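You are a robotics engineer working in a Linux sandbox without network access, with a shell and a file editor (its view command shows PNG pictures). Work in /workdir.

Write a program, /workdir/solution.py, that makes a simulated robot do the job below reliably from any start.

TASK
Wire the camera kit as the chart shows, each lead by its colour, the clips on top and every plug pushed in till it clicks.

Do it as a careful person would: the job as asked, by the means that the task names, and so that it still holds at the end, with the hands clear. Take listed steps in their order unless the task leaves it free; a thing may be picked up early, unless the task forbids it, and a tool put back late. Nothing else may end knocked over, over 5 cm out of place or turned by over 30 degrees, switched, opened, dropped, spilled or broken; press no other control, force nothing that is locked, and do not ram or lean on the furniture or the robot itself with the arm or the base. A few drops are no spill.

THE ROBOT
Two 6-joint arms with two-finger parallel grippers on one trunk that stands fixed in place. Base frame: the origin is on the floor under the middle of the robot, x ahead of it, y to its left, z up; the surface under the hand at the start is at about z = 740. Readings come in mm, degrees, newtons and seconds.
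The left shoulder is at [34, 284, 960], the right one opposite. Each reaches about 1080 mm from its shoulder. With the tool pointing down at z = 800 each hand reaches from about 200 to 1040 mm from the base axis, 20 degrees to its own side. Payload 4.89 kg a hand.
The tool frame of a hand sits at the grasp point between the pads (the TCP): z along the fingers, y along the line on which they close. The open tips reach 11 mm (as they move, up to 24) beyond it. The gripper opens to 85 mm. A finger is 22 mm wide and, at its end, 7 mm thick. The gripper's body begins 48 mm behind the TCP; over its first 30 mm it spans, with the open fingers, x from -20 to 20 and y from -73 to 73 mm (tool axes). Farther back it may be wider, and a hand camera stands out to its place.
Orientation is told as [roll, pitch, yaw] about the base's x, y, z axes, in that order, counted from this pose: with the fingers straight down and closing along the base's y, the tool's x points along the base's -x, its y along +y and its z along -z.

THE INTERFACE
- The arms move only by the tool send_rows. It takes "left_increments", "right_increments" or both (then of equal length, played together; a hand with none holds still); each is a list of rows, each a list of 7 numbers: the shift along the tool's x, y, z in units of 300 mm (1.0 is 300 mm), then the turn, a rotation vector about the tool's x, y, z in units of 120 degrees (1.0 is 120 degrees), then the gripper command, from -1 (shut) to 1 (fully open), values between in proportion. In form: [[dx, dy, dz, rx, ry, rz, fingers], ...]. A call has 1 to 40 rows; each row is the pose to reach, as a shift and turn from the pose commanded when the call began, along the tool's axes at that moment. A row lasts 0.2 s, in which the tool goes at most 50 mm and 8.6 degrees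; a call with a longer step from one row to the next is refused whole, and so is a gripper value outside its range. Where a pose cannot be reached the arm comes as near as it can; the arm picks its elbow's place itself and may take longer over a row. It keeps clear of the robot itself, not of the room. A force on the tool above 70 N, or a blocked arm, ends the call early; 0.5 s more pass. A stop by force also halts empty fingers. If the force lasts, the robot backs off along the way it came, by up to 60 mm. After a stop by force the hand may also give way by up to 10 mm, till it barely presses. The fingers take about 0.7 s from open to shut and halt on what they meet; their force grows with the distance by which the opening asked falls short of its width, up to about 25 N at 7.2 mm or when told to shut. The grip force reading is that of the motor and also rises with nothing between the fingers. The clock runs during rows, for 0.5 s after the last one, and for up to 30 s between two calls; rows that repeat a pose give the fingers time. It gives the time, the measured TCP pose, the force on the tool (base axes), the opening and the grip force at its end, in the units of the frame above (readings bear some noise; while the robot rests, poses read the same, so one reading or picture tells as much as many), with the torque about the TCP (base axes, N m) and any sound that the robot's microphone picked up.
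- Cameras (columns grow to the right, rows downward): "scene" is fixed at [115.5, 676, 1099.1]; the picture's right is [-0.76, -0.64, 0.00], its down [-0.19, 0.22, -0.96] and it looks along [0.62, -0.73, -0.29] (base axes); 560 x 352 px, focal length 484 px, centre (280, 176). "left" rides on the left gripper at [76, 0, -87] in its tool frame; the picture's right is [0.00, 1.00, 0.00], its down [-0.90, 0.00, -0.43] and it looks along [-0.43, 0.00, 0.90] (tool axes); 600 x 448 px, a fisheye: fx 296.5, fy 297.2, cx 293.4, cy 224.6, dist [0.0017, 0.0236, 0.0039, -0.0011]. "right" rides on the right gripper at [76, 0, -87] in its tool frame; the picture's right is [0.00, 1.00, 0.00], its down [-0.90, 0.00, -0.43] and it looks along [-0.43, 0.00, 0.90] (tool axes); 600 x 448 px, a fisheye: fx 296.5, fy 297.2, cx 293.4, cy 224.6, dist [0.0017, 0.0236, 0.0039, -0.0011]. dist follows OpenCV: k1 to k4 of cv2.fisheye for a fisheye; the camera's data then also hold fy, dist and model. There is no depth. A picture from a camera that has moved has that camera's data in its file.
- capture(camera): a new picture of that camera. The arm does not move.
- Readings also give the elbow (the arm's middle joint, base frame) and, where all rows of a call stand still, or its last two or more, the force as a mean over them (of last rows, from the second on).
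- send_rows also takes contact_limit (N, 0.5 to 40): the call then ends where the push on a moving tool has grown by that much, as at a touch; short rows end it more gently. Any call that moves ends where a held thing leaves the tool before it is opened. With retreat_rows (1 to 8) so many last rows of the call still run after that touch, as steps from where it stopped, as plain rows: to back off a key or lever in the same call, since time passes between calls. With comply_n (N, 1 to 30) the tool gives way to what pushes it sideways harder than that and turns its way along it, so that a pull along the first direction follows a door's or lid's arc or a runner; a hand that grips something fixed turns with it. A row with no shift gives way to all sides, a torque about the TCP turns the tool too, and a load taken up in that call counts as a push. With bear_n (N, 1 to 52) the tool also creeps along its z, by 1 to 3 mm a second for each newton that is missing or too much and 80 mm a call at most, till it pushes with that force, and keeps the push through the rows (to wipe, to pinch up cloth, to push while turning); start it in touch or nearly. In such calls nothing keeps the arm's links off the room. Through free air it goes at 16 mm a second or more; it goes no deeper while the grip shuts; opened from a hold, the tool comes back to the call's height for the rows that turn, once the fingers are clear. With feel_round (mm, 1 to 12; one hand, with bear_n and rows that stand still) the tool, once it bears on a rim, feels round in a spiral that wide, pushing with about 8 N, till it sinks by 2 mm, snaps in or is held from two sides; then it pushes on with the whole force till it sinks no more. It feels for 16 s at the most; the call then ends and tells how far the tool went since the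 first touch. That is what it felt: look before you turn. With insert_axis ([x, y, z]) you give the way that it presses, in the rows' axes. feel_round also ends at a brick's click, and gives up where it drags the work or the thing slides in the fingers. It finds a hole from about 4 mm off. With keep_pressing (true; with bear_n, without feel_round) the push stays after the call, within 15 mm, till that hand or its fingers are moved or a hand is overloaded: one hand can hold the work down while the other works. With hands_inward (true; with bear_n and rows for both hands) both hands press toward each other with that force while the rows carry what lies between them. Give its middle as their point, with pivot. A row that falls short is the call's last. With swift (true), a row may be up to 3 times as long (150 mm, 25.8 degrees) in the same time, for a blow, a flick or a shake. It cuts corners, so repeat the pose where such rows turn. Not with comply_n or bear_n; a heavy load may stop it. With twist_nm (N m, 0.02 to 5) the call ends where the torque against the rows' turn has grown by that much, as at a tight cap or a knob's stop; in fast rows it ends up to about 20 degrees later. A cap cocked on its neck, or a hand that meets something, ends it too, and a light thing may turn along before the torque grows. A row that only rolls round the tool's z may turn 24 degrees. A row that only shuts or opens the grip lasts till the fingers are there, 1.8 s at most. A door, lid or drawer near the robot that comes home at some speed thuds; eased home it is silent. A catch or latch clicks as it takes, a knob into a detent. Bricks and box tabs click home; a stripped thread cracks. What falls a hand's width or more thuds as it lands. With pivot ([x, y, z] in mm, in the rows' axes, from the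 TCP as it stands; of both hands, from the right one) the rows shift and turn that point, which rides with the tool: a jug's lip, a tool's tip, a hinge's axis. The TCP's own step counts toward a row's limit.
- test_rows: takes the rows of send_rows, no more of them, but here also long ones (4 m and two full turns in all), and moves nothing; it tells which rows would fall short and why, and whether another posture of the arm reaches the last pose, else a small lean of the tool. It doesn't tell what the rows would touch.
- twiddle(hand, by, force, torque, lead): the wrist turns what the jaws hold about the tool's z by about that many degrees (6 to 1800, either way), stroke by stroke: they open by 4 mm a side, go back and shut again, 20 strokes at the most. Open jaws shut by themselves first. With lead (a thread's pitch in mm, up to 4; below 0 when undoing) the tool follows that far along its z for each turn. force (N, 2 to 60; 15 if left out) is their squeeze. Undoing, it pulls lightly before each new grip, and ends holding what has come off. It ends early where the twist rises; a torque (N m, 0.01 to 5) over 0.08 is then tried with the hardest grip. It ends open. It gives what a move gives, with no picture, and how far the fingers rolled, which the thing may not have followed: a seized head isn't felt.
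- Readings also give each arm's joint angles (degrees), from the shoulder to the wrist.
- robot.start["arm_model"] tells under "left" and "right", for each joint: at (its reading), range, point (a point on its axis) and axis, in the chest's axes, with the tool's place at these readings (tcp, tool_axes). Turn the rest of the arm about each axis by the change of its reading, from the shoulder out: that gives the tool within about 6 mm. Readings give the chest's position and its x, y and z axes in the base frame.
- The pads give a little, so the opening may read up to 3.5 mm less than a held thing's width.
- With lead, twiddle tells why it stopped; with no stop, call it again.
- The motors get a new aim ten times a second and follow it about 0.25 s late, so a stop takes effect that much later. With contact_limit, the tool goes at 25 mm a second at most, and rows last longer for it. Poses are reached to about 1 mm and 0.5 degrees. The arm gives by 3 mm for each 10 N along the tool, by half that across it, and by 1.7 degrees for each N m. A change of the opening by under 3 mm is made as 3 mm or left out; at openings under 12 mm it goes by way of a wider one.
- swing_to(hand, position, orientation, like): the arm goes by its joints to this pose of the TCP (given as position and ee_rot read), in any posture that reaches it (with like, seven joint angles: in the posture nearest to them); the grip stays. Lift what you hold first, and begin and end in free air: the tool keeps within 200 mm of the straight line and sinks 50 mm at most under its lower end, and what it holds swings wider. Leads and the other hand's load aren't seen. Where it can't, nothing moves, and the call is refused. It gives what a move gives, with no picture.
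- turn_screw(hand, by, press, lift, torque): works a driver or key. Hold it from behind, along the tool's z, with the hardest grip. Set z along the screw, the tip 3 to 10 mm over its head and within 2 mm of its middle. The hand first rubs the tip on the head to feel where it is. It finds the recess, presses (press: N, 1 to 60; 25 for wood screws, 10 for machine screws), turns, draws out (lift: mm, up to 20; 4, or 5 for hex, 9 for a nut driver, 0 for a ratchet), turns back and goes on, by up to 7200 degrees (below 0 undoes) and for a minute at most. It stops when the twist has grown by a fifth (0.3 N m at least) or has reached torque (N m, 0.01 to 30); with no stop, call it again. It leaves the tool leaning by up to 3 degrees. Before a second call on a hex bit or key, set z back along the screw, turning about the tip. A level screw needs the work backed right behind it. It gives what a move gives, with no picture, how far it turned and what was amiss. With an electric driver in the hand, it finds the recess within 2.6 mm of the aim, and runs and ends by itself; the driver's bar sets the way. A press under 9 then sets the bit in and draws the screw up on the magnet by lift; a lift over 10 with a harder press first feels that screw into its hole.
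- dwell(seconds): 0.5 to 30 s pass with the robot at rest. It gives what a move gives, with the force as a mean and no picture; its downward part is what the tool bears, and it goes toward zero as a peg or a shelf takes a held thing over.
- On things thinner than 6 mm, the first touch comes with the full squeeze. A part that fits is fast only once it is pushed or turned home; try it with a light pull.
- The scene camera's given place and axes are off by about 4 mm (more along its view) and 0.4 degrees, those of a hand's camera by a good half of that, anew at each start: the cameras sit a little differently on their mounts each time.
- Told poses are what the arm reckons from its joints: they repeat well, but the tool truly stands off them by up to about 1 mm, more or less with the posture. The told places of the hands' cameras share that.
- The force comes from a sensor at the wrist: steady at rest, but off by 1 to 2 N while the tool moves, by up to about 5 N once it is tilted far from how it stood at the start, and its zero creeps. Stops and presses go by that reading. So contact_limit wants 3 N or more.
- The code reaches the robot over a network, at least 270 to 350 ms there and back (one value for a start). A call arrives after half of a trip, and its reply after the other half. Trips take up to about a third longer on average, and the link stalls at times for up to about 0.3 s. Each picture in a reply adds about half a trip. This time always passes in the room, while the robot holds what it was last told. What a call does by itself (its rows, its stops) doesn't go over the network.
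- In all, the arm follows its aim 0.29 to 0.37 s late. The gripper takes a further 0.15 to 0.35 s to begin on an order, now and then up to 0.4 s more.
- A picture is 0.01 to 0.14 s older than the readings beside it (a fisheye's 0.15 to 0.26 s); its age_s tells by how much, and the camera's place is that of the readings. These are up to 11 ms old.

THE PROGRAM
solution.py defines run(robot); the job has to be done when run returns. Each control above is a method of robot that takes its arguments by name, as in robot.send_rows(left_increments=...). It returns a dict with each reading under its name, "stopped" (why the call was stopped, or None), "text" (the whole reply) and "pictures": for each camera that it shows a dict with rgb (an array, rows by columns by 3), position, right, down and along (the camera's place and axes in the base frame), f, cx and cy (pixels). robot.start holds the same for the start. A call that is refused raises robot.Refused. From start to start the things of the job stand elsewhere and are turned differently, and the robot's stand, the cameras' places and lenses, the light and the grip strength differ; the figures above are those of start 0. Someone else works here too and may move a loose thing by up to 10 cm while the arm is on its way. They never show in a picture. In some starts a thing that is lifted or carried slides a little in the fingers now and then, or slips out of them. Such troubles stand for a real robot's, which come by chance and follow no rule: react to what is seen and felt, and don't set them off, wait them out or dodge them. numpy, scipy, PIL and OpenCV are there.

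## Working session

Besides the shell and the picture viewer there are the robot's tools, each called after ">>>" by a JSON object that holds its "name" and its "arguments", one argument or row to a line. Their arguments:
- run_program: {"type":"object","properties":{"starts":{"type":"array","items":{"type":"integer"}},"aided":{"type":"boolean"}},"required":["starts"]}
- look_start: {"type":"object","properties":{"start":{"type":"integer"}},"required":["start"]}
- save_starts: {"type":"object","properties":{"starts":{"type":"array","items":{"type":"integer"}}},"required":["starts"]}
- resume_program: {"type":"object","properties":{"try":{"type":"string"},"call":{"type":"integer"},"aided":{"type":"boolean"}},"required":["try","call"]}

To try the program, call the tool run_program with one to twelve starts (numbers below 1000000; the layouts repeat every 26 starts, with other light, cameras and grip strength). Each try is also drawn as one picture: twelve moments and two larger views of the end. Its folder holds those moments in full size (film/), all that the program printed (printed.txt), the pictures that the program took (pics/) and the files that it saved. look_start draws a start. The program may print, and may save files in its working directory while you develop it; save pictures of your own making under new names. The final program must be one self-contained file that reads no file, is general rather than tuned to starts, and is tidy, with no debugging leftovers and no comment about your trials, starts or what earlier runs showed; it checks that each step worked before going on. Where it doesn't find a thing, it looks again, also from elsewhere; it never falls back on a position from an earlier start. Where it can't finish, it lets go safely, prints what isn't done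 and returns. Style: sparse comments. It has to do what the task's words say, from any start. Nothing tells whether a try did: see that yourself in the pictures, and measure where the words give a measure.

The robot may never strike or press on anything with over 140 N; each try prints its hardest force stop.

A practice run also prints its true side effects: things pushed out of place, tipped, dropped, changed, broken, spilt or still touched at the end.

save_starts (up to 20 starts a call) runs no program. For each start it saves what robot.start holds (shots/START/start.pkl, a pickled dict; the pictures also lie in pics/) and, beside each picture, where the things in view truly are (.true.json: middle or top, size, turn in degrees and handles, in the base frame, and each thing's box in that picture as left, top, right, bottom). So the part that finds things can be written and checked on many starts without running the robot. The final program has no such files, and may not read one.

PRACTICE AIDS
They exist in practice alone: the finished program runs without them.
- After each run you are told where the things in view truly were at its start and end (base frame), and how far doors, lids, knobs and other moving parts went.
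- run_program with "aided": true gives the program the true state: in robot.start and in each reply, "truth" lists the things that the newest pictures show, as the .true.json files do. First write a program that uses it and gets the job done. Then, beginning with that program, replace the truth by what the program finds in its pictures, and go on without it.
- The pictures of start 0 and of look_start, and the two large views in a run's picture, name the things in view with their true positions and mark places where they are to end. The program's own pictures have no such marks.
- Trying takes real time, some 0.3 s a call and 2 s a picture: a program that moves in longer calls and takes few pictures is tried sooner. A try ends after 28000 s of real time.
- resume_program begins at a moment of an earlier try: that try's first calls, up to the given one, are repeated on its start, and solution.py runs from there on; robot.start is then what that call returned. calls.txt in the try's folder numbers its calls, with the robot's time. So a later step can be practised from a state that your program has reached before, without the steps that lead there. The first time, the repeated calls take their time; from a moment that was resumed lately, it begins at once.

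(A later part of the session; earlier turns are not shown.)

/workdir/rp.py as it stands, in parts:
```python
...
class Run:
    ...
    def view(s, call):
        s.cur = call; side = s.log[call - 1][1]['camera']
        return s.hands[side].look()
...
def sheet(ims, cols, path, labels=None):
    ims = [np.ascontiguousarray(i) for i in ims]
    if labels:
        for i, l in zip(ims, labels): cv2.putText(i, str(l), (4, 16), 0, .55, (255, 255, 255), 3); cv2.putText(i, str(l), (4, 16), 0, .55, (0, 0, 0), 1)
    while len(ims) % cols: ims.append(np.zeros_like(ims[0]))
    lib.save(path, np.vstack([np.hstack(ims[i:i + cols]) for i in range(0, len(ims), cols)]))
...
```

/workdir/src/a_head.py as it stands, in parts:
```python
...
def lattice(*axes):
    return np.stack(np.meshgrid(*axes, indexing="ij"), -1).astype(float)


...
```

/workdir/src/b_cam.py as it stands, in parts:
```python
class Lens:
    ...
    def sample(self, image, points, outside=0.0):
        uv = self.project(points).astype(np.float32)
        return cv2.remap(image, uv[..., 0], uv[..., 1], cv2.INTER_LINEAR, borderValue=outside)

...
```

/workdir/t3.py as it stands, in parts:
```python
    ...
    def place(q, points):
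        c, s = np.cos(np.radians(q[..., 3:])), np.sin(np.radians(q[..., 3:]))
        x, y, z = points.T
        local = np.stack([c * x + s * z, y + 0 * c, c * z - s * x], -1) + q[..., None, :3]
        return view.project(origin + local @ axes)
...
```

```bash
cd /workdir && cat src/e_hand.py src/f_job.py src/z_log.py
```

```text
class Hand:
    """One arm with its gripper and camera; keeps track of the pose commanded."""

    def __init__(self, robot, side):
        self.robot, self.side = robot, side
        self.reply = robot.start
        self.at, self.axes = self.position, self.measured_axes
        self.opening = self.width
        self.heard = ""
        picture = robot.start["pictures"][side]
        self.camera_at = CAMERA_AT
        self.told_offset = picture["position"] - self.position - self.tool_axes(picture) @ CAMERA_AT

    @property
    def position(self):
        return np.array(self.reply[self.side + "_position"], float)

    @property
    def measured_axes(self):
        return orientation(*self.reply[self.side + "_ee_rot"])

    @property
    def force(self):
        return np.array(self.reply[self.side + "_force"], float)

    @property
    def width(self):
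        return self.reply[self.side + "_gripper_width"]

    @property
    def yaw(self):
        return np.degrees(np.arctan2(-self.axes[0, 1], self.axes[1, 1]))

    @staticmethod
    def tool_axes(picture):
        return Rotation.from_matrix(np.array([picture["right"], picture["down"], picture["along"]]).T @ CAMERA_AXES).as_matrix()

    def calibrate(self, picture):
        place, match = locate_camera(picture, self.width)
        if match > 0.7:
            self.camera_at = place
        return match > 0.7

    def look(self):
        picture = self.robot.capture(camera=self.side)["pictures"][self.side]
        axes = self.tool_axes(picture)
        tcp = picture["position"] - self.told_offset - axes @ CAMERA_AT
        view = View(picture, tcp + axes @ self.camera_at, CAMERA_AXES @ axes.T)
        view.tcp, view.tool = tcp, axes
        return view

    def poses(self, stops, step):
        """Poses, a row apart, through stops of (position, yaw) or (position, yaw, pitch, roll)."""
        poses, at, axes = [], self.at, self.axes
        for position, *angles in stops:
            yaw, pitch, roll = [*angles, 0.0, 0.0][:3]
            goal = orientation(roll, pitch, yaw)
            turn = Rotation.from_matrix(axes.T @ goal).as_rotvec()
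            count = max(1, int(np.ceil(max(np.linalg.norm(position - at) / step, np.degrees(np.linalg.norm(turn)) / 8))))
            for share in np.arange(1, count + 1) / count:
                poses.append((at + share * (position - at), axes @ Rotation.from_rotvec(share * turn).as_matrix()))
            at, axes = np.array(position, float), goal
        return poses

    def rows(self, poses):
        grip = float(np.clip(self.opening / 42.5 - 1, -1, 1))
        return [[*(self.axes.T @ (at - self.at) / 300).tolist(),
                 *(Rotation.from_matrix(self.axes.T @ axes).as_rotvec(degrees=True) / 120).tolist(), grip] for at, axes in poses]

    def arrived(self, reply, pose):
        self.reply = reply
        self.heard += str(reply.get("heard") or "")
        at, axes = pose
        if reply["stopped"] or np.linalg.norm(at - self.position) > 12:
            self.at, self.axes = self.position, self.measured_axes
        elif np.linalg.norm(self.force) > 3:
            self.at, self.axes = at, axes
        else:
            slip = Rotation.from_matrix(axes.T @ self.measured_axes).as_rotvec()
            self.at, self.axes = at + 0.3 * (self.position - at), axes @ Rotation.from_rotvec(0.3 * slip).as_matrix()

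    def move(self, *stops, step=40.0, opening=None, **options):
        """Goes through the stops; False if something ended the move early."""
        if opening is not None:
            self.opening = opening
        poses = self.poses(stops, step)
        while poses:
            part, poses = poses[:40], poses[40:]
            self.arrived(self.robot.send_rows(**{self.side + "_increments": self.rows(part)}, **options), part[-1])
            if self.reply["stopped"]:
                return False
        return True

    def grip(self, opening):
        self.opening = opening
        pose = (self.at, self.axes)
        self.arrived(self.robot.send_rows(**{self.side + "_increments": self.rows([pose])}), pose)


def move_together(robot, plans):
    """Moves both hands at once; plans maps a hand to its stops."""
    paths = {hand: hand.poses(stops, 45.0) for hand, stops in plans.items()}
    count = max(len(path) for path in paths.values())
    paths = {hand: path + path[-1:] * (count - len(path)) for hand, path in paths.items()}
    for first in range(0, count, 40):
        parts = {hand: path[first:first + 40] for hand, path in paths.items()}
        reply = robot.send_rows(**{hand.side + "_increments": hand.rows(part) for hand, part in parts.items()})
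        for hand, part in parts.items():
            hand.arrived(reply, part[-1])
        if reply["stopped"]:
            return False
    return True


# Boxes round the nearly shut gripper: along the plug, half width, and height over the fingertips.
GRIPPER = [(-11, 11, 22, 0, 38), (-20, 20, 26, 38, 72), (-14, 14, 44, 42, 72), (-20, 20, 70, 72, 102),
           (-45, 45, 70, 102, 130), (-105, -40, 25, 85, 130)]
GRIPPER_POINTS = np.vstack([lattice(np.linspace(back, front, 7), np.linspace(-half, half, 13), np.linspace(low, high, 6)).reshape(-1, 3)
                            for back, front, half, low, high in GRIPPER])


class Job:
    def __init__(self, robot):
        self.robot = robot
        self.left, self.right = Hand(robot, "left"), Hand(robot, "right")
        self.kit = None
        self.plugged = set()
        self.loose = {colour: [] for colour in CHART}

    # Looking

    def survey(self):
        for hand in (self.left, self.right):
            hand.calibrate(self.robot.start["pictures"][hand.side])
            hand.opening = NARROW
        for x, y, z, pitch in ((640, 40, 1030, -22), (600, -60, 1060, -30), (620, 140, 1000, -12)):
            move_together(self.robot, {self.left: [(np.array([x, y + 230, z]), 0, pitch)],
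                                       self.right: [(np.array([x, y - 230, z]), 0, pitch)]})
            views = [self.left.look(), self.right.look()]
            self.kit = find_kit(views)
            if self.kit:
                for view in views:
                    self.note(view)
                return True
        return False

    def note(self, view):
        """Brings the list of loose plugs up to date with a view."""
        view.classify(self.kit.hidden(self.plugged))
        for colour, sockets in CHART.items():
            wanted = sum(name not in self.plugged for name in sockets)
            found = [p for p in find_plugs(view, colour, self.kit) if p.score > 0.62] if wanted else []
            earlier = [p for p in self.loose[colour] if all(np.linalg.norm(p.at - q.at) > 25 for q in found)
                       and not self.in_plain_sight(p, view)]
            self.loose[colour] = (found + earlier)[:wanted]

    @staticmethod
    def in_plain_sight(plug, view):
        around = plug.at + lattice([-25, 0, 25], [-25, 0, 25], [0])[:, :, 0]
        return view.sample(view.free, around).min() > 0.9 and np.linalg.norm(plug.at - view.origin) < 300

    def hand_for(self, *points):
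        """The hand on that side, with the other one out of its way."""
        hand, idle = (self.left, self.right) if np.mean([p[1] for p in points]) > 0 else (self.right, self.left)
        self.park(idle)
        return hand

    def park(self, hand):
        rest = np.array([520.0, 520.0 if hand is self.left else -520.0, TABLE + 290])
        if np.linalg.norm(hand.at - rest) > 20:
            hand.move((self.above(hand.at, hand), hand.yaw), (rest, 0), step=48)

    @staticmethod
    def above(point, hand):
        return np.array([point[0], point[1], max(hand.at[2], TABLE + HOVER)])

    def hover(self, hand, spot, yaw):
        yaw = wrap(yaw, 180) if abs(yaw) > 125 else yaw
        goal = spot + 12 * heading(yaw)[0]
        goal[2] = TABLE + HOVER
        rise = [(self.above(hand.at, hand), hand.yaw)] if hand.at[2] < TABLE + HOVER - 5 else []
        hand.move(*rise, (goal, yaw), opening=NARROW)
        view = hand.look()
        self.note(view)
        return view

    def search(self, colour, wanted):
        """Looks over the table from high up until enough plugs of the colour are seen."""
        middle = np.mean([SOCKETS[name] for name in CHART[colour]])
        for height, back in ((240, 130), (280, 280)):
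            for y in sorted((-440, -220, 0, 220, 400), key=lambda y: abs(y - middle)):
                goal = self.kit.place([-back, y, height])
                hand = self.hand_for(goal)
                hand.move((self.above(hand.at, hand), hand.yaw), (goal, self.kit.yaw, -12), opening=NARROW)
                self.note(hand.look())
                if len(self.loose[colour]) >= wanted:
                    return

    def close_look(self, plug, socket):
        """The hand over the plug and the plug as seen from there; None if it isn't there."""
        for _ in range(3):
            hand = self.hand_for(plug.at, self.kit.socket(socket))
            view = self.hover(hand, plug.at, plug.yaw)
            seen = [p for p in self.loose[plug.colour] if p.view is view]
            if not seen:
                return hand, None
            last, plug = plug, min(seen, key=lambda p: np.linalg.norm(p.at - plug.at))
            if np.linalg.norm(plug.at - last.at) < 22 and abs(wrap(plug.yaw - last.yaw)) < 35:
                return hand, plug
        return hand, None

    # Choosing a hold

    def collides(self, spot, yaw, lift=0.0):
        ahead, left = heading(yaw)
        points = self.kit.local(spot * [1, 1, 0] + UP * (TABLE + lift) + GRIPPER_POINTS @ np.array([ahead, left, UP]))
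        boxes = self.kit.solids(self.plugged)
        return bool(np.any(np.all((points[:, None] > boxes[:, 0] - 1.5) & (points[:, None] < boxes[:, 1] + 1.5), axis=2)))

    def cable(self, plug):
        """Points and headings along the lead, 5 mm apart, from the plug's strain relief back."""
        view = plug.view
        trail = view.maps[plug.colour] + 0.3 * view.others(plug.colour)
        spot, yaw = plug.at - 20 * heading(plug.yaw)[0], plug.yaw
        path = []
        for i in range(32):
            spot[2] = TABLE + max(2.5, 6 - 0.4 * i)
            turns = np.arange(-20, 21, 2.5)
            rays = np.array([spot - np.outer(np.arange(3, 16), heading(yaw + turn)[0]) for turn in turns])
            score = view.sample(trail, rays).mean(1)
            if score.max() < 0.25:
                break
            yaw += turns[score > 0.9 * score.max()].mean() * 0.7
            spot = spot - 5 * heading(yaw)[0]
            across = spot + np.outer(np.arange(-4, 4.1, 0.5), heading(yaw)[1])
            weight = view.sample(view.maps[plug.colour], across[None])[0] + 0.02
            spot = (spot + weight @ across / weight.sum()) / 2
            path.append((spot.copy(), yaw))
        return path

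    def clutter(self, plug, spot, yaw, half_width):
        """The area (mm2) of other things where the fingers would come down and shut."""
        view = plug.view
        grid = lattice(np.arange(-13.0, 13.5), np.arange(-20.0, 20.5))
        points = spot + grid @ np.array(heading(yaw))
        own = silhouette(shape_of(plug.colour), plug.at, plug.yaw, points, view.origin) < 2.5
        own |= np.abs(grid[..., 1]) < half_width + 3
        foreign = view.sample(view.others(plug.colour), points)
        return float(np.where(own, foreign * (foreign > 0.6), view.sample(view.things, points)).sum())

    # Handling

    def take(self, hand, spot, yaw, width):
        """Sets the fingertips on the table round a spot and shuts them; the height of the hold, or None."""
        level = spot * [1, 1, 0]
        hand.move((level + UP * (hand.at[2] - 20), yaw), (level + UP * (TABLE + TIP + 17), yaw), step=30, opening=NARROW)
        touched = not hand.move((level + UP * (TABLE + TIP - 5), yaw), step=4, contact_limit=5)
        floor = hand.position[2]
        if touched and floor < TABLE + TIP + 2.2:
            hand.move((level + UP * (floor + 0.8), yaw))
            hand.grip(0.0)
            if width - 2.6 < hand.width < width + 1.5:
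                return hand.position[2]
            hand.grip(NARROW)
        print(f"no hold at {spot[:2].round()}: fingertips {floor - TABLE - TIP:.1f} mm up, opening {hand.width}")
        self.withdraw(hand)
        return None

    def withdraw(self, hand):
        hand.move((hand.at + 25 * UP, hand.yaw), (self.above(hand.at, hand), hand.yaw), step=25)

    def carry(self, hand, goal, yaw):
        """Takes the held plug low over the table and clear of the seated plugs to a goal."""
        start, end = self.kit.local(hand.at), self.kit.local(goal)
        height = TIP + 34
        lane = min(-85.0, end[0])
        stops = [([start[0], start[1], height], hand.yaw)]
        if start[0] > lane:
            stops.append(([lane, start[1], height], hand.yaw))
        stops += [([lane, end[1], height], yaw), (end, yaw)]
        return hand.move(*[(self.kit.place(point), angle) for point, angle in stops], step=22)

    def put_down(self, hand, level):
        spot = self.kit.place([-150, self.kit.local(hand.at)[1], 0])
        spot[2] = level + 14
        self.carry(hand, spot, self.kit.yaw)
        hand.move((spot - 14 * UP, self.kit.yaw), step=4, contact_limit=5)
        hand.grip(NARROW)
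        self.withdraw(hand)

    def drag(self, hand, plug):
        """Pulls a plug that can't be taken where it lies to a free place."""
        shape = shape_of(plug.colour)
        ahead = heading(plug.yaw)[0]
        holds = [(plug.at + s * ahead, plug.yaw, 2 * shape.half_width) for s in (0, -5, -10, -15, 5, 10, 15, 20)]
        holds += [(spot, yaw, 5.0) for spot, yaw in self.cable(plug)[3:]]
        for spot, yaw, width in holds:
            hand_yaw = wrap(yaw, 180)
            if self.clutter(plug, spot, yaw, width / 2) < 8 and not self.collides(spot, hand_yaw):
                level = self.take(hand, spot, hand_yaw, width)
                if level is None:
                    return
                goal = spot - 70 * heading(yaw)[0]
                goal[2] = level + 3
                hand.move((hand.at + 3 * UP, hand_yaw), (goal, hand_yaw), step=12)
                hand.move((goal - 3 * UP, hand_yaw), step=4, contact_limit=5)
                hand.grip(NARROW)
                self.withdraw(hand)
                plug.at = plug.at - 70 * heading(yaw)[0]
                return
        print(f"no free hold on the {plug.colour} lead")

    def insert(self, hand, colour, socket, level):
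        """Takes the held plug to the socket and pushes it home; True at the click."""
        shape, kit = shape_of(colour), self.kit
        ahead, left = heading(kit.yaw)
        height = level + SOCKET_HEIGHT - shape.half_height
        mouth = kit.socket(socket)
        stand = mouth - (shape.tip + 20) * ahead
        stand[2] = height
        if not self.carry(hand, stand, kit.yaw) or hand.width < 2 * shape.half_width - 2.5:
            print(f"lost the {colour} plug on the way")
            return False
        view = hand.look()
        mouth, match = find_socket(view, kit, socket, mouth)
        print(socket, "seen", (mouth - kit.socket(socket)).round(1), round(match, 2))
        if match < 0.4:
            return False
        touch = mouth - shape.tip * ahead
        touch[2] = height
        for dy, dz in ((0, 0), (0, 2.5), (0, -2.5), (2.5, 0), (-2.5, 0)):
            aim = touch + dy * left + dz * UP
            hand.move((aim - 6 * ahead, kit.yaw), step=10)
            aim = aim + (aim - 6 * ahead - hand.position) * [0, 1, 1] + (hand.at - aim + 6 * ahead) * [0, 1, 1]
            hand.heard = ""
            hand.move((aim - 3 * ahead, kit.yaw), (aim + 8 * ahead, kit.yaw), step=2, contact_limit=10)
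            depth = (hand.position - touch) @ ahead
            print(" in", dy, dz, round(depth, 1), hand.force, hand.heard)
            if depth < 3:
                continue
            hand.move((aim + 24 * ahead, kit.yaw), step=2, contact_limit=24)
            depth = (hand.position - touch) @ ahead
            print(" home", round(depth, 1), (hand.position - touch).round(1), hand.force, hand.heard)
            if "snap" in hand.heard or "click" in hand.heard:
                if hand.force @ ahead < -4:
                    hand.move((hand.at + 0.3 * (hand.force @ ahead) * ahead, kit.yaw))
                    print(" eased", hand.force)
                return True
        hand.move((stand, kit.yaw), step=5)
        return False

    def connect(self, colour):
        """One try at plugging in an end of the lead."""
        open_sockets = [name for name in CHART[colour] if name not in self.plugged]
        if len(self.loose[colour]) < len(open_sockets):
            self.search(colour, len(open_sockets))
        if not self.loose[colour]:
            return
        plugs = sorted(self.loose[colour], key=lambda p: -self.kit.local(p.at)[1])
        pairs = list(zip(plugs, open_sockets))
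        if len(pairs) == 2 and sum(self.kit.local(p.at)[1] - SOCKETS[name] for p, name in pairs) > 0:
            pairs.reverse()
        plug, socket = pairs[0]
        hand, plug = self.close_look(plug, socket)
        if plug is None:
            return
        shape = shape_of(colour)
        clutter = self.clutter(plug, plug.at, plug.yaw, shape.half_width)
        print(colour, socket, plug.at.round(1), round(plug.yaw), round(plug.score, 2), "clutter", round(clutter), self.collides(plug.at, plug.yaw))
        if clutter > 8 or abs(plug.yaw) > 125 or self.collides(plug.at, plug.yaw):
            self.drag(hand, plug)
            return
        level = self.take(hand, plug.at, plug.yaw, 2 * shape.half_width)
        if level is None:
            return
        hand.look()
        self.loose[colour].remove(plug)
        if self.insert(hand, colour, socket, level):
            self.plugged.add(socket)
            hand.grip(NARROW)
            self.withdraw(hand)
        elif hand.width > 5:
            self.put_down(hand, level)
        else:
            hand.grip(NARROW)
            self.withdraw(hand)

    def work(self):
        if not self.survey():
            print("not done: the kit wasn't found")
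            return
        print(self.kit, {c: [(p.at[:2].round().tolist(), round(p.yaw)) for p in v] for c, v in self.loose.items()})
        for colour, sockets in CHART.items():
            for _ in range(4):
                if not self.plugged.issuperset(sockets):
                    self.connect(colour)
        self.park(self.left)
        self.park(self.right)
        print("not done:", [name for name in SOCKETS if name not in self.plugged])


def run(robot):
    Job(robot).work()


_run = run
def run(robot):
    import pickle, time, traceback
    log = []
    def strip(r):
        r = dict(r)
        if r.get("pictures"):
            r["pictures"] = {k: {a: b for a, b in p.items() if a != "rgb"} for k, p in r["pictures"].items()}
        return r
    class Spy:
        start = robot.start
        Refused = robot.Refused
        def __getattr__(self, name):
            def call(**kw):
                t = time.time()
                r = getattr(robot, name)(**kw)
                log.append((name, kw, strip(r), time.time() - t))
                return r
            return call
    import builtins
    def say(*a):
        with open("say.txt", "a") as f:
            builtins.print(f"[{len(log)}]", *a, file=f)
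        if "not done" in str(a[0]) or a[0] == "real":
            builtins.print(*a)
    globals()["print"] = say
    t0 = time.time()
    try:
        _run(Spy())
    finally:
        pickle.dump((strip(robot.start), log), open("log.pkl", "wb"))
        say("real", round(time.time() - t0), "in calls", round(sum(x[3] for x in log)), "pictures", sum(x[0] == "capture" for x in log), round(sum(x[3] for x in log if x[0] == "capture")))
```

```bash
cd /workdir && cat t3.py t4.py rp.py lg.py lib.py inhand.py ds.py ev.py; ls runs runs/010_start3 | head -80; nproc; free -g
```

```text
from rp import *
import time
def edge(start, end, way, count):
    """Samples of a straight edge and of its mirror image, each with the way across it."""
    return [[np.multiply(p, m), np.multiply(way, m)] for p in np.linspace(start, end, count) for m in ([1, 1, 1], [1, -1, 1])]
def arc(x, radius, angles):
    return [[(x, radius * s, radius * c), (0, s, c)] for s, c in zip(np.sin(np.radians(angles)), np.cos(np.radians(angles)))]
E = {True: np.array(edge((28.5, 1, 4), (28.5, 4.6, 4), (1, 0, 0), 3) + edge((16, 3.9, 6), (16, 5.6, 6), (1, 0, 0), 3) + edge((9.3, 0.3, 7), (9.3, 1.7, 7), (1, 0, 0), 3)
     + edge((11, 2.8, 6.8), (14, 2.8, 6.4), (0, 1, 0), 2) + edge((-10, 4.9, -6), (-10, 6, -6), (1, 0, 0), 2) + edge((-10, 1, 6), (-10, 5, 6), (1, 0, 0), 2)
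     + edge((-16, 3.4, 0), (-19, 3.1, 0), (0, 1, 0), 2) + edge((-22, 2.2, 0), (-24, 2.2, 0), (0, 1, 0), 1)+ arc(-20, 3, [-35, -12, 12, 35]), float),
     False: np.array(arc(25.2, 2.1, [-50, -25, 0, 25, 50]) + edge((23, 2.1, 0), (24.5, 2.1, 0), (0, 1, 0), 2) + arc(15.6, 6.5, [-45, -30, -8, 0, 8, 30, 45]) + arc(-11.3, 6.5, [-30, -10, 10, 30])
     + edge((-17, 3.4, 0), (-20, 3.1, 0), (0, 1, 0), 3) + edge((-22.5, 2.2, 0), (-24, 2.2, 0), (0, 1, 0), 2) + arc(-21, 3, [-35, -12, 12, 35]), float)}
def fit_held(view, edges, origin, axes):
    """axes: rows ahead, left, up of the plug as expected."""
    logs = np.log(cv2.GaussianBlur(view.picture["rgb"].astype(np.float32), (0, 0), 0.6) + 12)
    def place(q, points):
        c, s = np.cos(np.radians(q[..., 3:])), np.sin(np.radians(q[..., 3:]))
        x, y, z = points.T
        local = np.stack([c * x + s * z, y + 0 * c, c * z - s * x], -1) + q[..., None, :3]
        return view.project(origin + local @ axes)
    points, ways = edges[:, 0], edges[:, 1]
    normal = place(np.zeros(4), points + 0.1 * ways) - place(np.zeros(4), points)
    normal /= np.linalg.norm(normal, axis=1, keepdims=True)
    def contrast(uv, normal, gap):
        a, b = (uv + gap * normal).astype(np.float32), (uv - gap * normal).astype(np.float32)
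        return np.linalg.norm(cv2.remap(logs, a[..., 0], a[..., 1], cv2.INTER_LINEAR) - cv2.remap(logs, b[..., 0], b[..., 1], cv2.INTER_LINEAR), axis=-1)
    spread = np.array([2.5, 1.0, 1.5, 6.0])
    trials = lattice(np.arange(-7, 7.1, 0.5), [-0.8, -0.4, 0, 0.4, 0.8], np.arange(-6, 3.1, 1), np.arange(-20, 13, 2)).reshape(-1, 4)
    score = np.sqrt(np.minimum(contrast(place(trials, points), normal, 0.9), 0.8) / 0.8).mean(1)
    best = (score - 0.004 * np.sum((trials / spread) ** 2, 1)).argmax()
    q = trials[best]
    steps = np.arange(-1.6, 1.61, 0.1)
    for _ in range(2):
        across = place(q, points)[:, None] + steps[:, None] * normal[:, None]
        rise = contrast(across, normal[:, None], 0.7)
        found = across[np.arange(len(points)), rise.argmax(1)]
        weight = ramp(rise.max(1), 0.04, 0.25) * (np.abs(steps[rise.argmax(1)]) < 1.55)
        q = least_squares(lambda q: np.append(((place(q, points) - found) * normal).sum(1) * weight, PRIOR * q / spread), q, loss="soft_l1", f_scale=0.4).x
    return q, score[best], ((place(q, points) - found) * normal).sum(1), weight, place(q, points)
PRIOR = 0.6
if __name__ == '__main__':
    D = pickle.load(open('v/held.pkl', 'rb'))
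    for keyed in (True, False):
        rows = []; R = []; W = []
        for d in D:
            if (d['colour'] != 'black') != keyed: continue
            t = d['truth']; v = Lens(d['picture'], d['origin'], d['axes'])
            axes = d['tool'].T * [[-1], [1], [-1]]
            origin = d['tcp'] - (18.3 if keyed else 18.0) * axes[2]
            q, sc, res, w, uv = fit_held(v, E[keyed], origin, axes)
            R.append(res * w); W.append(w)
            back = 5.3 if keyed else 3.6
            pitch = np.radians(90 - t['tilt']); f = heading(t['yaw'] + 90)[0] * np.cos(pitch) - UP * np.sin(pitch)
            c = (np.array(t['centre']) - back * f - origin) @ axes.T
            tp = np.degrees(np.arctan2(-f @ axes[2], f @ axes[0]))
            rows.append([*q, *c, tp, sc])
            if abs(tp) > 2.5 or abs(q[3] - tp) > 2.2: print(d['run'], d['call'], d['colour'], q.round(1), c.round(1), round(tp, 1), round(sc, 2))
        A = np.array(rows); e = A[:, :4] - A[:, 4:8]
        print('keyed', keyed, len(A), 'bias', e.mean(0).round(2), 'sd', e.std(0).round(2), 'truth sd', A[:, 4:8].std(0).round(2), 'score', np.percentile(A[:, 8], [0, 5, 50, 100]).round(2))
        print((np.sum(R, 0) / np.sum(W, 0)).round(1)); print(np.mean(W, 0).round(1))
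from t3 import *
import t3
D = pickle.load(open('v/held.pkl', 'rb'))
for keyed in (True, False):
    R=[];W=[];X=[]
    for d in D:
        t=d['truth']
        if (d['colour'] != 'black') != keyed or t['tilt']!=90: continue
        v = Lens(d['picture'], d['origin'], d['axes']); axes = d['tool'].T * [[-1], [1], [-1]]
        origin = d['tcp'] - (18.3 if keyed else 18.0) * axes[2]
        c=(np.array(t['centre']) - (5.3 if keyed else 3.6) * axes[0] - origin) @ axes.T
        q, sc, res, w, uv = fit_held(v, E[keyed], origin, axes)
        pts,ways=E[keyed][:,0],E[keyed][:,1]
        P=lambda p: v.project(origin+(p+[c[0],q[1],c[2]*0.5])@axes)
        n=P(pts+0.1*ways)-P(pts); n/=np.linalg.norm(n,axis=1,keepdims=True)
        found=uv-res[:,None]*n
        per=((P(pts+[1,0,0])-P(pts))*n).sum(1); pw=((P(pts+ways)-P(pts))*n).sum(1)
        dev=((found-P(pts))*n).sum(1)
        R.append(np.where(np.abs(per)>0.5,dev/per,dev/pw)); W.append(w); X.append(c)
    R=np.array(R);W=np.array(W); print(np.mean(X,0))
    for p,m,s in zip(pts,np.median(R,0),R.std(0)):
        if p[1]>=0: print(p.round(1),round(m,2),round(s,2))
"""Offline replay helpers: pictures of a run by call number."""
import glob, pickle, re, cv2, numpy as np
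exec(''.join(open(f).read() for f in sorted(glob.glob('/workdir/src/[a-y]_*.py'))))
import lib
def rgb(path): return cv2.imread(path)[:, :, ::-1].copy()
class Run:
    def __init__(s, name):
        s.name = name; d = f'/workdir/runs/{name}'
        s.start, s.log = pickle.load(open(d + '/log.pkl', 'rb'))
        files = [f for f in sorted(glob.glob(d + '/pics/*.png')) if '/000_' not in f]
        calls = [i + 1 for i, x in enumerate(s.log) if x[0] == 'capture']
        s.files = dict(zip(calls, files)); s.calls = calls
        for c in s.start['pictures']: s.start['pictures'][c]['rgb'] = rgb(f'{d}/pics/000_{c}.png')
        s.hands = {}
        for side in ('left', 'right'):
            h = Hand(s, side); h.calibrate(s.start['pictures'][side]); s.hands[side] = h
        s._kit = None
    def capture(s, camera):
        r = dict(s.log[s.cur - 1][2]); r['pictures'] = {camera: dict(r['pictures'][camera], rgb=rgb(s.files[s.cur]))}
        return r
    def view(s, call):
        s.cur = call; side = s.log[call - 1][1]['camera']
        return s.hands[side].look()
    def truth(s, call): return s.log[call - 1][2].get('truth', [])
    @property
    def kit(s):
        if s._kit is None: s._kit = find_kit([s.view(c) for c in s.calls[:2]])
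        return s._kit
def sheet(ims, cols, path, labels=None):
    ims = [np.ascontiguousarray(i) for i in ims]
    if labels:
        for i, l in zip(ims, labels): cv2.putText(i, str(l), (4, 16), 0, .55, (255, 255, 255), 3); cv2.putText(i, str(l), (4, 16), 0, .55, (0, 0, 0), 1)
    while len(ims) % cols: ims.append(np.zeros_like(ims[0]))
    lib.save(path, np.vstack([np.hstack(ims[i:i + cols]) for i in range(0, len(ims), cols)]))
if __name__ == '__main__':
    import sys
    ims = []; lab = []
    for a in sys.argv[1:]:
        n, cs = a.split(':'); r = Run(n)
        for c in cs.split(','):
            ims.append(rgb(r.files[int(c)])[::-1, ::-1]); lab.append(f'{n} {c}')
    sheet(ims, 2 if len(ims) < 5 else 3, 'v/s.png', lab)
import pickle, sys, numpy as np
def load(run): return pickle.load(open(f'runs/{run}/log.pkl','rb'))
def show(run, a, b, colour=None):
    st, log = load(run)
    for i in range(a-1, min(b, len(log))):
        name, kw, r, t = log[i]
        side = 'left' if 'left_increments' in kw else 'right' if 'right_increments' in kw else kw.get('camera', kw.get('hand','left'))
        if name == 'capture':
            s = ''
            for th in r.get('truth', []):
                if 'plug' in th['name'] and (colour is None or colour in th['name']):
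                    s += f" {th['name']} {th.get('centre')} {th.get('yaw')} t{th.get('tilt')};"
            print(i+1, name, side, s)
        else:
            n = len(kw.get(side+'_increments', []))
            print(i+1, name, side, n, {k:v for k,v in kw.items() if 'incre' not in k}, 't', r.get('t'), r.get(side+'_position'), r.get(side+'_ee_rot'), 'F', r.get(side+'_force'), 'T', r.get(side+'_wrist_torque'), 'w', r.get(side+'_gripper_width'), r.get('heard'), '|', r.get('stopped'))
if __name__ == '__main__':
    show(sys.argv[1], int(sys.argv[2]), int(sys.argv[3]), sys.argv[4] if len(sys.argv) > 4 else None)
import numpy as np, cv2, pickle
from scipy.spatial.transform import Rotation as Rot
R0=np.diag([-1.,1,-1])
def ori(roll=0,pitch=0,yaw=0):
    return Rot.from_euler('xyz',[roll,pitch,yaw],degrees=True).as_matrix()@R0
class Cam:
    def __init__(s,p):
        s.rgb=p['rgb']; s.o=np.array(p['position'],float)
        M=np.array([p['right'],p['down'],p['along']],float)
        u,_,vt=np.linalg.svd(M); s.M=u@vt
        s.fx=p['f']; s.fy=p.get('fy',p['f']); s.cx=p['cx']; s.cy=p['cy']
        s.k=np.array(p['dist']) if p.get('model')=='fisheye' else None
    def project(s,P):
        q=(np.asarray(P,float)-s.o)@s.M.T
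        if s.k is None:
            return np.stack([s.fx*q[...,0]/q[...,2]+s.cx,s.fy*q[...,1]/q[...,2]+s.cy],-1)
        r=np.hypot(q[...,0],q[...,1])+1e-9; t=np.arctan2(r,q[...,2]); t2=t*t
        d=t*(1+t2*(s.k[0]+t2*(s.k[1]+t2*(s.k[2]+t2*s.k[3]))))/r
        return np.stack([s.fx*q[...,0]*d+s.cx,s.fy*q[...,1]*d+s.cy],-1)
    def ray(s,uv):
        uv=np.asarray(uv,float); a=(uv[...,0]-s.cx)/s.fx; b=(uv[...,1]-s.cy)/s.fy
        if s.k is None: v=np.stack([a,b,np.ones_like(a)],-1); v/=np.linalg.norm(v,axis=-1,keepdims=True); return v@s.M
        d=np.hypot(a,b)+1e-9; t=d.copy()
        for _ in range(12):
            t2=t*t; t=d/(1+t2*(s.k[0]+t2*(s.k[1]+t2*(s.k[2]+t2*s.k[3]))))
        return np.stack([a/d*np.sin(t),b/d*np.sin(t),np.cos(t)],-1)@s.M
    def onz(s,uv,z):
        v=s.ray(uv); return s.o+v*((z-s.o[2])/v[...,2:3])
    def sample(s,P,interp=cv2.INTER_CUBIC):
        uv=s.project(P).astype(np.float32)
        return cv2.remap(s.rgb,uv[...,0],uv[...,1],interp)
def plane(o,u,v,nu,nv):
    a,b=np.meshgrid(np.arange(nu),np.arange(nv))
    return np.asarray(o,float)+a[...,None]*np.asarray(u,float)+b[...,None]*np.asarray(v,float)
def save(n,im): cv2.imwrite(n,np.ascontiguousarray(im[:,:,::-1]) if im.ndim==3 else im)
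def load(s): return pickle.load(open(f'/workdir/shots/{s}/start.pkl','rb'))
def pk(path): return pickle.load(open(path,'rb'))
def camof(path):
    r=pk(path); return Cam(list(r['pictures'].values())[0] if 'pictures' in r else r)
def grid(im,u0,du,v0,dv,step,col=(255,0,255)):
    im=im.copy(); h,w=im.shape[:2]
    for u in np.arange(np.ceil(min(u0,u0+du*w)/step)*step,max(u0,u0+du*w),step):
        c=int(round((u-u0)/du)); cv2.line(im,(c,h-8),(c,h),col); cv2.line(im,(c,0),(c,5),col); cv2.putText(im,f'{u:.0f}',(c-10,h-10),0,.33,col)
    for v in np.arange(np.ceil(min(v0,v0+dv*h)/step)*step,max(v0,v0+dv*h),step):
        c=int(round((v-v0)/dv)); cv2.line(im,(0,c),(8,c),col); cv2.line(im,(w-8,c),(w,c),col); cv2.putText(im,f'{v:.0f}',(10,c+3),0,.33,col)
    return im
CAM_AT=np.array([76.,0,-87])
def toolcam(c,side='left'):
    import copy
    t=copy.copy(c); a=np.arctan2(.4305,.9025)
    t.M=np.array([[0,1,0],[-np.cos(a),0,-np.sin(a)],[-np.sin(a),0,np.cos(a)]]); t.o=CAM_AT.copy(); return t
import json
def truth(s):
    th={}
    for c in ('scene','left','right'):
        for t in json.load(open(f'/workdir/shots/{s}/pics/000_{c}.true.json'))['things']:
            if 'plug' in t['name']: th[(t['name'],tuple(t['centre']))]=t
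    return list(th.values())
import sys, glob, numpy as np, lg, lib
def rel(log, i):
    name, kw, r, t = log[i]; side = kw['camera']
    j = i - 1
    while log[j][0] == 'capture': j -= 1
    m = log[j][2]
    P = np.array(m[side + '_position']); e = m[side + '_ee_rot']; w = m[side + '_gripper_width']
    if not 11 < w < 15.5: return None
    pl = [t for t in r.get('truth', []) if 'plug' in t['name']]
    if not pl: return None
    t = min(pl, key=lambda t: np.linalg.norm(np.array(t['centre']) - P + [0, 0, 19]))
    d = np.array(t['centre']) - P; y = np.radians(e[2])
    return t['name'].split()[0], round(d[0] * np.cos(y) + d[1] * np.sin(y), 1), round(-d[0] * np.sin(y) + d[1] * np.cos(y), 1), round(d[2], 1), round((t['yaw'] + 90 - e[2] + 180) % 360 - 180), t['tilt'], w
if __name__ == '__main__':
  for run in sorted(glob.glob('runs/' + sys.argv[1] + '*')):
    run = run[5:]; st, log = lg.load(run)
    caps = [i for i, x in enumerate(log) if x[0] == 'capture']
    for a, b in zip(caps, caps[1:]):
        A, B = rel(log, a), rel(log, b)
        if A and B and b - a < 4:
            nxt = next((k for k in range(b, len(log)) if 'snap' in str(log[k][2].get('heard'))), 999)
            odd = nxt - b > 3 or abs(A[1] - B[1]) > 1.6 or abs(A[3] - B[3]) > 1.6 or abs(B[5] - 90) > 1 or abs(B[4]) > 1
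            if odd: print(run, a + 1, b + 1, *A, '|', *B[1:], 'snap after', nxt - b)
"""Collects views with truth into a cache."""
import sys
from rp import *
import inhand
out=[]
for d in sorted(glob.glob('runs/009*')+glob.glob('runs/010*')):
    r=Run(d[5:])
    for c in r.calls:
        A=inhand.rel(r.log,c-1)
        if A is None: continue
        v=r.view(c)
        pl=[t for t in r.truth(c) if 'plug' in t['name']]
        t=min(pl,key=lambda t:np.linalg.norm(np.array(t['centre'])-v.tcp+[0,0,19]))
        if np.linalg.norm(np.array(t['centre'])-v.tcp+[0,0,19])>9: continue
        out.append(dict(run=r.name,call=c,picture=v.picture,origin=v.origin,axes=v.axes,tcp=v.tcp,tool=v.tool,truth=t,colour=A[0]))
pickle.dump(out,open('v/held.pkl','wb')); print(len(out))
"""Runs the plug finder over the pictures of runs and matches the finds with the truth."""
import sys, time
from rp import *
from multiprocessing import Pool
cv2.setNumThreads(1)
def seated(kit, truth):
    out = set()
    for t in truth:
        if 'plug' in t['name'] and t['centre'][2] > 762:
            l = kit.local(np.array(t['centre']))
            for n in CHART[t['name'].split()[0]]:
                if abs(l[1] - SOCKETS[n]) < 6 and l[0] > -18: out.add(n)
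    return out
def one(name):
    r = Run(name); kit = r.kit; rows = []
    for c in r.calls:
        v = r.view(c)
        if v.tcp[2] < 830: continue
        tr = r.truth(c); plugged = seated(kit, tr)
        v.classify(kit.hidden(plugged))
        for col in CHART:
            T = [t for t in tr if t['name'] == col + ' plug' and t['centre'][2] < 760]
            found = find_plugs(v, col, kit); used = set()
            for p in found:
                best = None
                for i, t in enumerate(T):
                    f, l = heading(t['yaw'] + 90); d = p.at - (np.array(t['centre']) - (5.3 if col != 'black' else 3.6) * f)
                    if np.linalg.norm(d[:2]) < 16: best = (d @ f, d @ l, wrap(p.yaw - t['yaw'] - 90)); used.add(i)
                rows.append(dict(run=name, call=c, col=col, score=p.score, at=p.at, yaw=p.yaw, dist=np.linalg.norm(p.at - v.origin), err=best, extra={k: x for k, x in vars(p).items() if k not in ('view', 'at')}))
            for i, t in enumerate(T):
                P = np.array(t['centre'])
                if i not in used and v.sample(v.free, P + lattice([-20, 0, 20], [-20, 0, 20], [0])[:, :, 0]).min() > .9:
                    rows.append(dict(run=name, call=c, col=col, score=0, at=P, yaw=t['yaw'] + 90, dist=np.linalg.norm(P - v.origin), err='miss', h=v.origin[2] - TABLE))
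    return rows
if __name__ == '__main__':
    names = [d[5:] for a in sys.argv[1:] for d in sorted(glob.glob('runs/' + a + '*'))]
    t = time.time()
    with Pool(2) as p: rows = sum(p.map(one, names), [])
    pickle.dump(rows, open('v/ev.pkl', 'wb')); print(len(rows), round(time.time() - t))
runs:
002_start1
004_start0
005_start0
006_start0
007_start0
008_start0
008_start1
009_start0
009_start1
009_start2
010_start10
010_start11
010_start12
010_start13
010_start14
010_start3
010_start4
010_start5
010_start6
010_start7
010_start8
010_start9
011_start3
012_start3
013_start3

runs/010_start3:
calls.txt
film
film.png
log.pkl
pics
printed.txt
say.txt
solution.py
2
               total        used        free      shared  buff/cache   available
Mem:               3           0           3           0           0           3
Swap:              0           0           0
```

View /workdir/runs/010_start3/film.png

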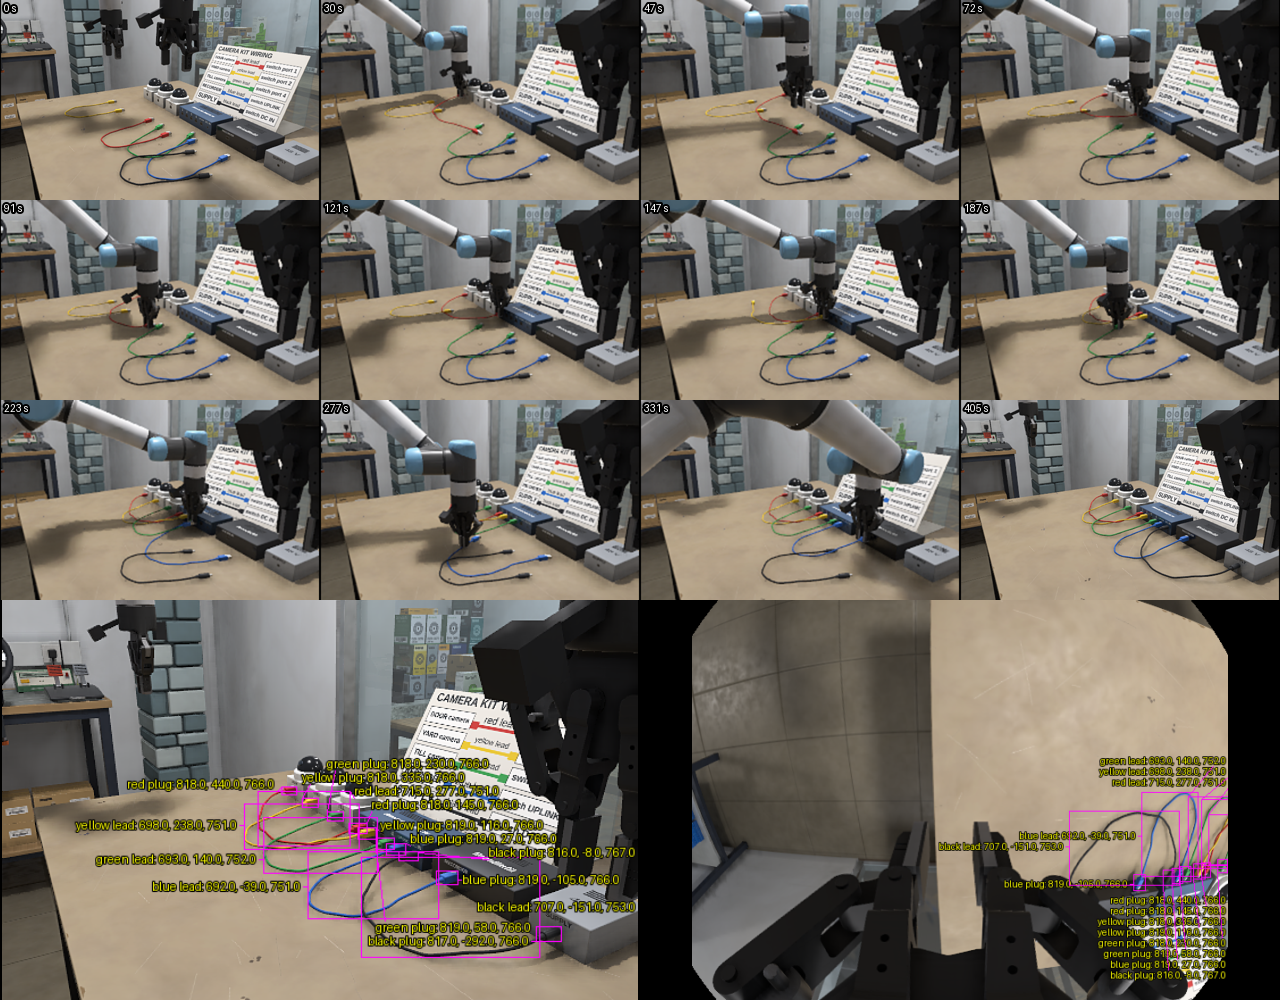

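```bash
cd /workdir && for r in runs/009* runs/010*; do echo "$r: $(grep 'not done' $r/printed.txt) $(grep -c 'no free' $r/say.txt)"; done; head -c 1500 runs/010_start3/say.txt; python3 lg.py 010_start3 1 16 | cut -c1-260
```

```text
runs/009_start0: [185] not done: [] 
runs/009_start1: [142] not done: ['YARD', 'TILL', 'port 4'] 
runs/009_start2: [150] not done: [] 
runs/010_start10: not done: ['YARD', 'port 4', 'UPLINK'] 6
runs/010_start11: not done: [] 0
runs/010_start12: not done: [] 0
runs/010_start13: not done: ['port 1'] 0
runs/010_start14: not done: [] 0
runs/010_start3: not done: [] 0
runs/010_start4: not done: ['YARD', 'DC IN'] 0
runs/010_start5: not done: ['YARD'] 3
runs/010_start6: not done: ['TILL', 'port 1', 'port 4'] 1
runs/010_start7: not done: ['DC IN'] 0
runs/010_start8: not done: ['YARD', 'TILL', 'port 2', 'port 4'] 8
runs/010_start9: not done: ['YARD', 'UPLINK', 'RECORDER'] 0
[3] Kit(origin=array([829., 145., 740.]), yaw=np.float64(0.2)) {'red': [([688.0, 48.0], 8), ([698.0, 189.0], 9)], 'yellow': [([640.0, 349.0], -5), ([655.0, 476.0], -4)], 'green': [([760.0, -1.0], 25), ([704.0, 114.0], 21)], 'blue': [([734.0, -38.0], 7), ([752.0, -169.0], 8)], 'black': [([690.0, -91.0], -13), ([650.0, -209.0], -19)]}
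[6] red DOOR [699.6 189.3 746. ] 9 0.9 clutter 0 False
[13] DOOR seen [-0.4  0.9  0. ] 1.0
[15]  in 0 0 6.7 [-4.6  0.5 -0.5] 
[16]  home 13.5 [13.5  0.  -0.3] [-1.8  0.2 -1.1] snap
[22] red port 1 [677.   85.9 746. ] -78 0.89 clutter 0 False
[29] port 1 seen [-1.4 -0.1  0. ] 1.0
[31]  in 0 0 4.4 [-0.4  0.3 -0.1] 
[32]  home 10.3 [10.3 -0.1  0.2] [ 0.2 -0.2  1.4] 
[34]  in 0 2.5 5.6 [-7.3  1.  -3.4] 
[35]  home 10.5 [10.5  0.   0.5] [-1.7 -0.4 -2.9] 
[37]  in 0 -2.5 2.7 [-1.6 -0.1 -0.5] 
[39]  in 2.5 0 2.8 [-0.9  0.1 -0.1] 
[41]  in -2.5 0 2.4 [-0.9  0.   0. ] 
[50] red port 1 [750.4 176.3 746. ] -33 0.89 clutter 0 False
[57] port 1 seen [-1.2 -0.1  0. ] 1.0
[59]  in 0 0 7.2 [-4.   0.4 -2.3] 
[60]  home 14.0 [14.   0.1 -0.8] [-2.3  0.  -1. ] snap
[64] yellow port 2 [672.7 324.2 746. ] -12 0.87 clutter 5 False
[71] port 2 seen [-1.3 -0.   0. ] 1.0
[73]  in 0 0 7.1 [-3.6 -0.5 -2. ] 
[74]  home 14.0 [14.   0.1 -0.5] [-1.7 -0.2 -0.8] snap
[80] yellow YARD [662.4 457.8 746. ] 70 0.87 clutter 1 False
[87] YARD seen [-0.9 -0.2  0. ] 1.0
[89]  in 0 0 6.7 [-4.5  0.  -1.9] 
[90]  home 13.3 [13.3  0.  -1.1] [-2.3  0.3 -0.9] snap
[94] green TILL [704.4 117.3 71 send_rows left 3 {} t 2.9 [640.2, 269.7, 1030.2] [0.0, -22.0, 0.0] F [0.4, 0.3, -1.3] T [-0.05, -0.04, -0.03] w 21.7 None | None
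2 capture left  red plug [705.0, 190.0, 746.0] -81.0 t90; red plug [694.0, 49.0, 746.0] -84.0 t90; yellow plug [662.0, 476.0, 746.0] -97.0 t90; yellow plug [648.0, 349.0, 746.0] -97.0 t90; green plug [710.0, 116.0, 746.0] -69.0 t90; green plug [765.0, 2.0, 746
3 capture right  red plug [705.0, 190.0, 746.0] -81.0 t90; red plug [694.0, 49.0, 746.0] -84.0 t90; yellow plug [662.0, 476.0, 746.0] -97.0 t90; yellow plug [648.0, 349.0, 746.0] -97.0 t90; green plug [710.0, 116.0, 746.0] -69.0 t90; green plug [765.0, 2.0, 74
4 send_rows right 11 {} t 11.9 [518.9, -520.2, 1030.3] [0.1, -0.2, 0.1] F [0.6, 0.2, 0.1] T [-0.02, 0.1, -0.01] w 22.4 None | None
5 send_rows left 5 {} t 13.8 [710.2, 190.5, 864.5] [0.2, 0.0, 9.6] F [0.3, 0.0, 0.0] T [0.01, 0.04, -0.01] w 21.7 None | None
6 capture left  red plug [705.0, 190.0, 746.0] -81.0 t90; red plug [694.0, 49.0, 746.0] -84.0 t90; yellow plug [662.0, 476.0, 746.0] -97.0 t90; yellow plug [648.0, 349.0, 746.0] -97.0 t90; green plug [710.0, 116.0, 746.0] -69.0 t90; green plug [765.0, 2.0, 746
7 send_rows left 4 {} t 18.2 [699.3, 189.6, 781.6] [-0.3, 0.1, 9.1] F [0.1, -0.1, 0.5] T [0.02, 0.01, 0.0] w 21.7 None | None
8 send_rows left 6 {'contact_limit': 5} t 20.4 [699.6, 189.6, 763.8] [-0.2, 0.1, 9.1] F [-0.2, -0.5, 0.9] T [0.07, 0.01, -0.01] w 22.0 None | stopped in row 6 (left hand): the force on the tool changed by as much as was asked; the commanded pose now lies on th
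9 send_rows left 1 {} t 21.5 [698.8, 189.0, 764.9] [0.1, -0.2, 9.7] F [0.6, 0.3, 0.0] T [-0.04, 0.09, 0.02] w 21.7 None | None
10 send_rows left 1 {} t 23.2 [698.8, 189.0, 764.8] [0.1, -0.2, 9.6] F [-0.1, 0.2, 0.1] T [-0.04, 0.0, 0.01] w 14.1 None | None
11 capture left  red plug [705.0, 190.0, 747.0] -80.0 t90; red plug [694.0, 49.0, 746.0] -84.0 t90; yellow plug [662.0, 476.0, 746.0] -97.0 t90; yellow plug [648.0, 349.0, 746.0] -97.0 t90; green plug [710.0, 116.0, 746.0] -69.0 t90; green plug [765.0, 2.0, 74
12 send_rows left 16 {} t 27.9 [779.5, 438.3, 785.3] [0.2, -0.1, 0.3] F [-0.1, 0.1, 0.1] T [-0.04, -0.04, 0.0] w 14.1 None | None
13 capture left  red plug [786.0, 439.0, 767.0] -90.0 t90; red plug [681.0, 74.0, 747.0] -162.0 t86; yellow plug [662.0, 476.0, 746.0] -97.0 t90; yellow plug [648.0, 349.0, 746.0] -97.0 t90; green plug [710.0, 116.0, 746.0] -70.0 t90; green plug [765.0, 2.0, 7
14 send_rows left 2 {} t 29.6 [792.7, 439.7, 784.7] [0.2, 0.0, 0.3] F [0.0, -0.2, -0.2] T [0.02, 0.01, -0.01] w 14.1 None | None
15 send_rows left 8 {'contact_limit': 10} t 32.1 [805.8, 439.7, 784.2] [0.2, 0.3, 0.3] F [-4.6, 0.5, -0.5] T [0.01, 0.06, 0.03] w 14.1 None | None
16 send_rows left 8 {'contact_limit': 24} t 34.8 [812.6, 439.8, 784.5] [0.3, 0.7, 0.2] F [-1.8, 0.2, -1.1] T [-0.03, -0.03, 0.0] w 14.1 snap | stopped in row 8 (left hand): the force on the tool changed by as much as was asked; the commanded pose now lies on tgrep: runs/009_start0/say.txt: No such file or directory
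grep: runs/009_start1/say.txt: No such file or directory
grep: runs/009_start2/say.txt: No such file or directory
```

```bash
cd /workdir && cat > top.py <<'EOF'
"""Top-down mosaic of chosen views of runs."""
import sys
from rp import *
def top(r, calls, scale=1.3, x=(-400, 40), y=(-520, 480)):
    kit = r.kit
    P = kit.place(lattice(np.arange(x[1], x[0], -scale), np.arange(y[1], y[0], -scale), [4])[:, :, 0])
    tot = 0; W = 1e-30
    for c in calls:
        v = r.view(c)
        w = (v.sample(v.open, P) > .99) / (np.linalg.norm(P - v.origin, axis=2) / 300) ** 14
        tot = tot + w[..., None] * v.sample(v.picture['rgb'], P); W = W + w
    return (tot / W[..., None]).astype(np.uint8)
if __name__ == '__main__':
    ims = []; lab = []
    for a in sys.argv[1:]:
        n, _, cs = a.partition(':'); r = Run(n)
        ims.append(top(r, [int(c) for c in cs.split(',')] if cs else r.calls[:2], 1.6)); lab.append(a)
    sheet(ims, 3, 'v/s.png', lab)
EOF
python3 top.py 009_start0 009_start1 009_start2 010_start{3,4,5,6,7,8,9,10,11,12,13,14}
```

```text
(no output)
```

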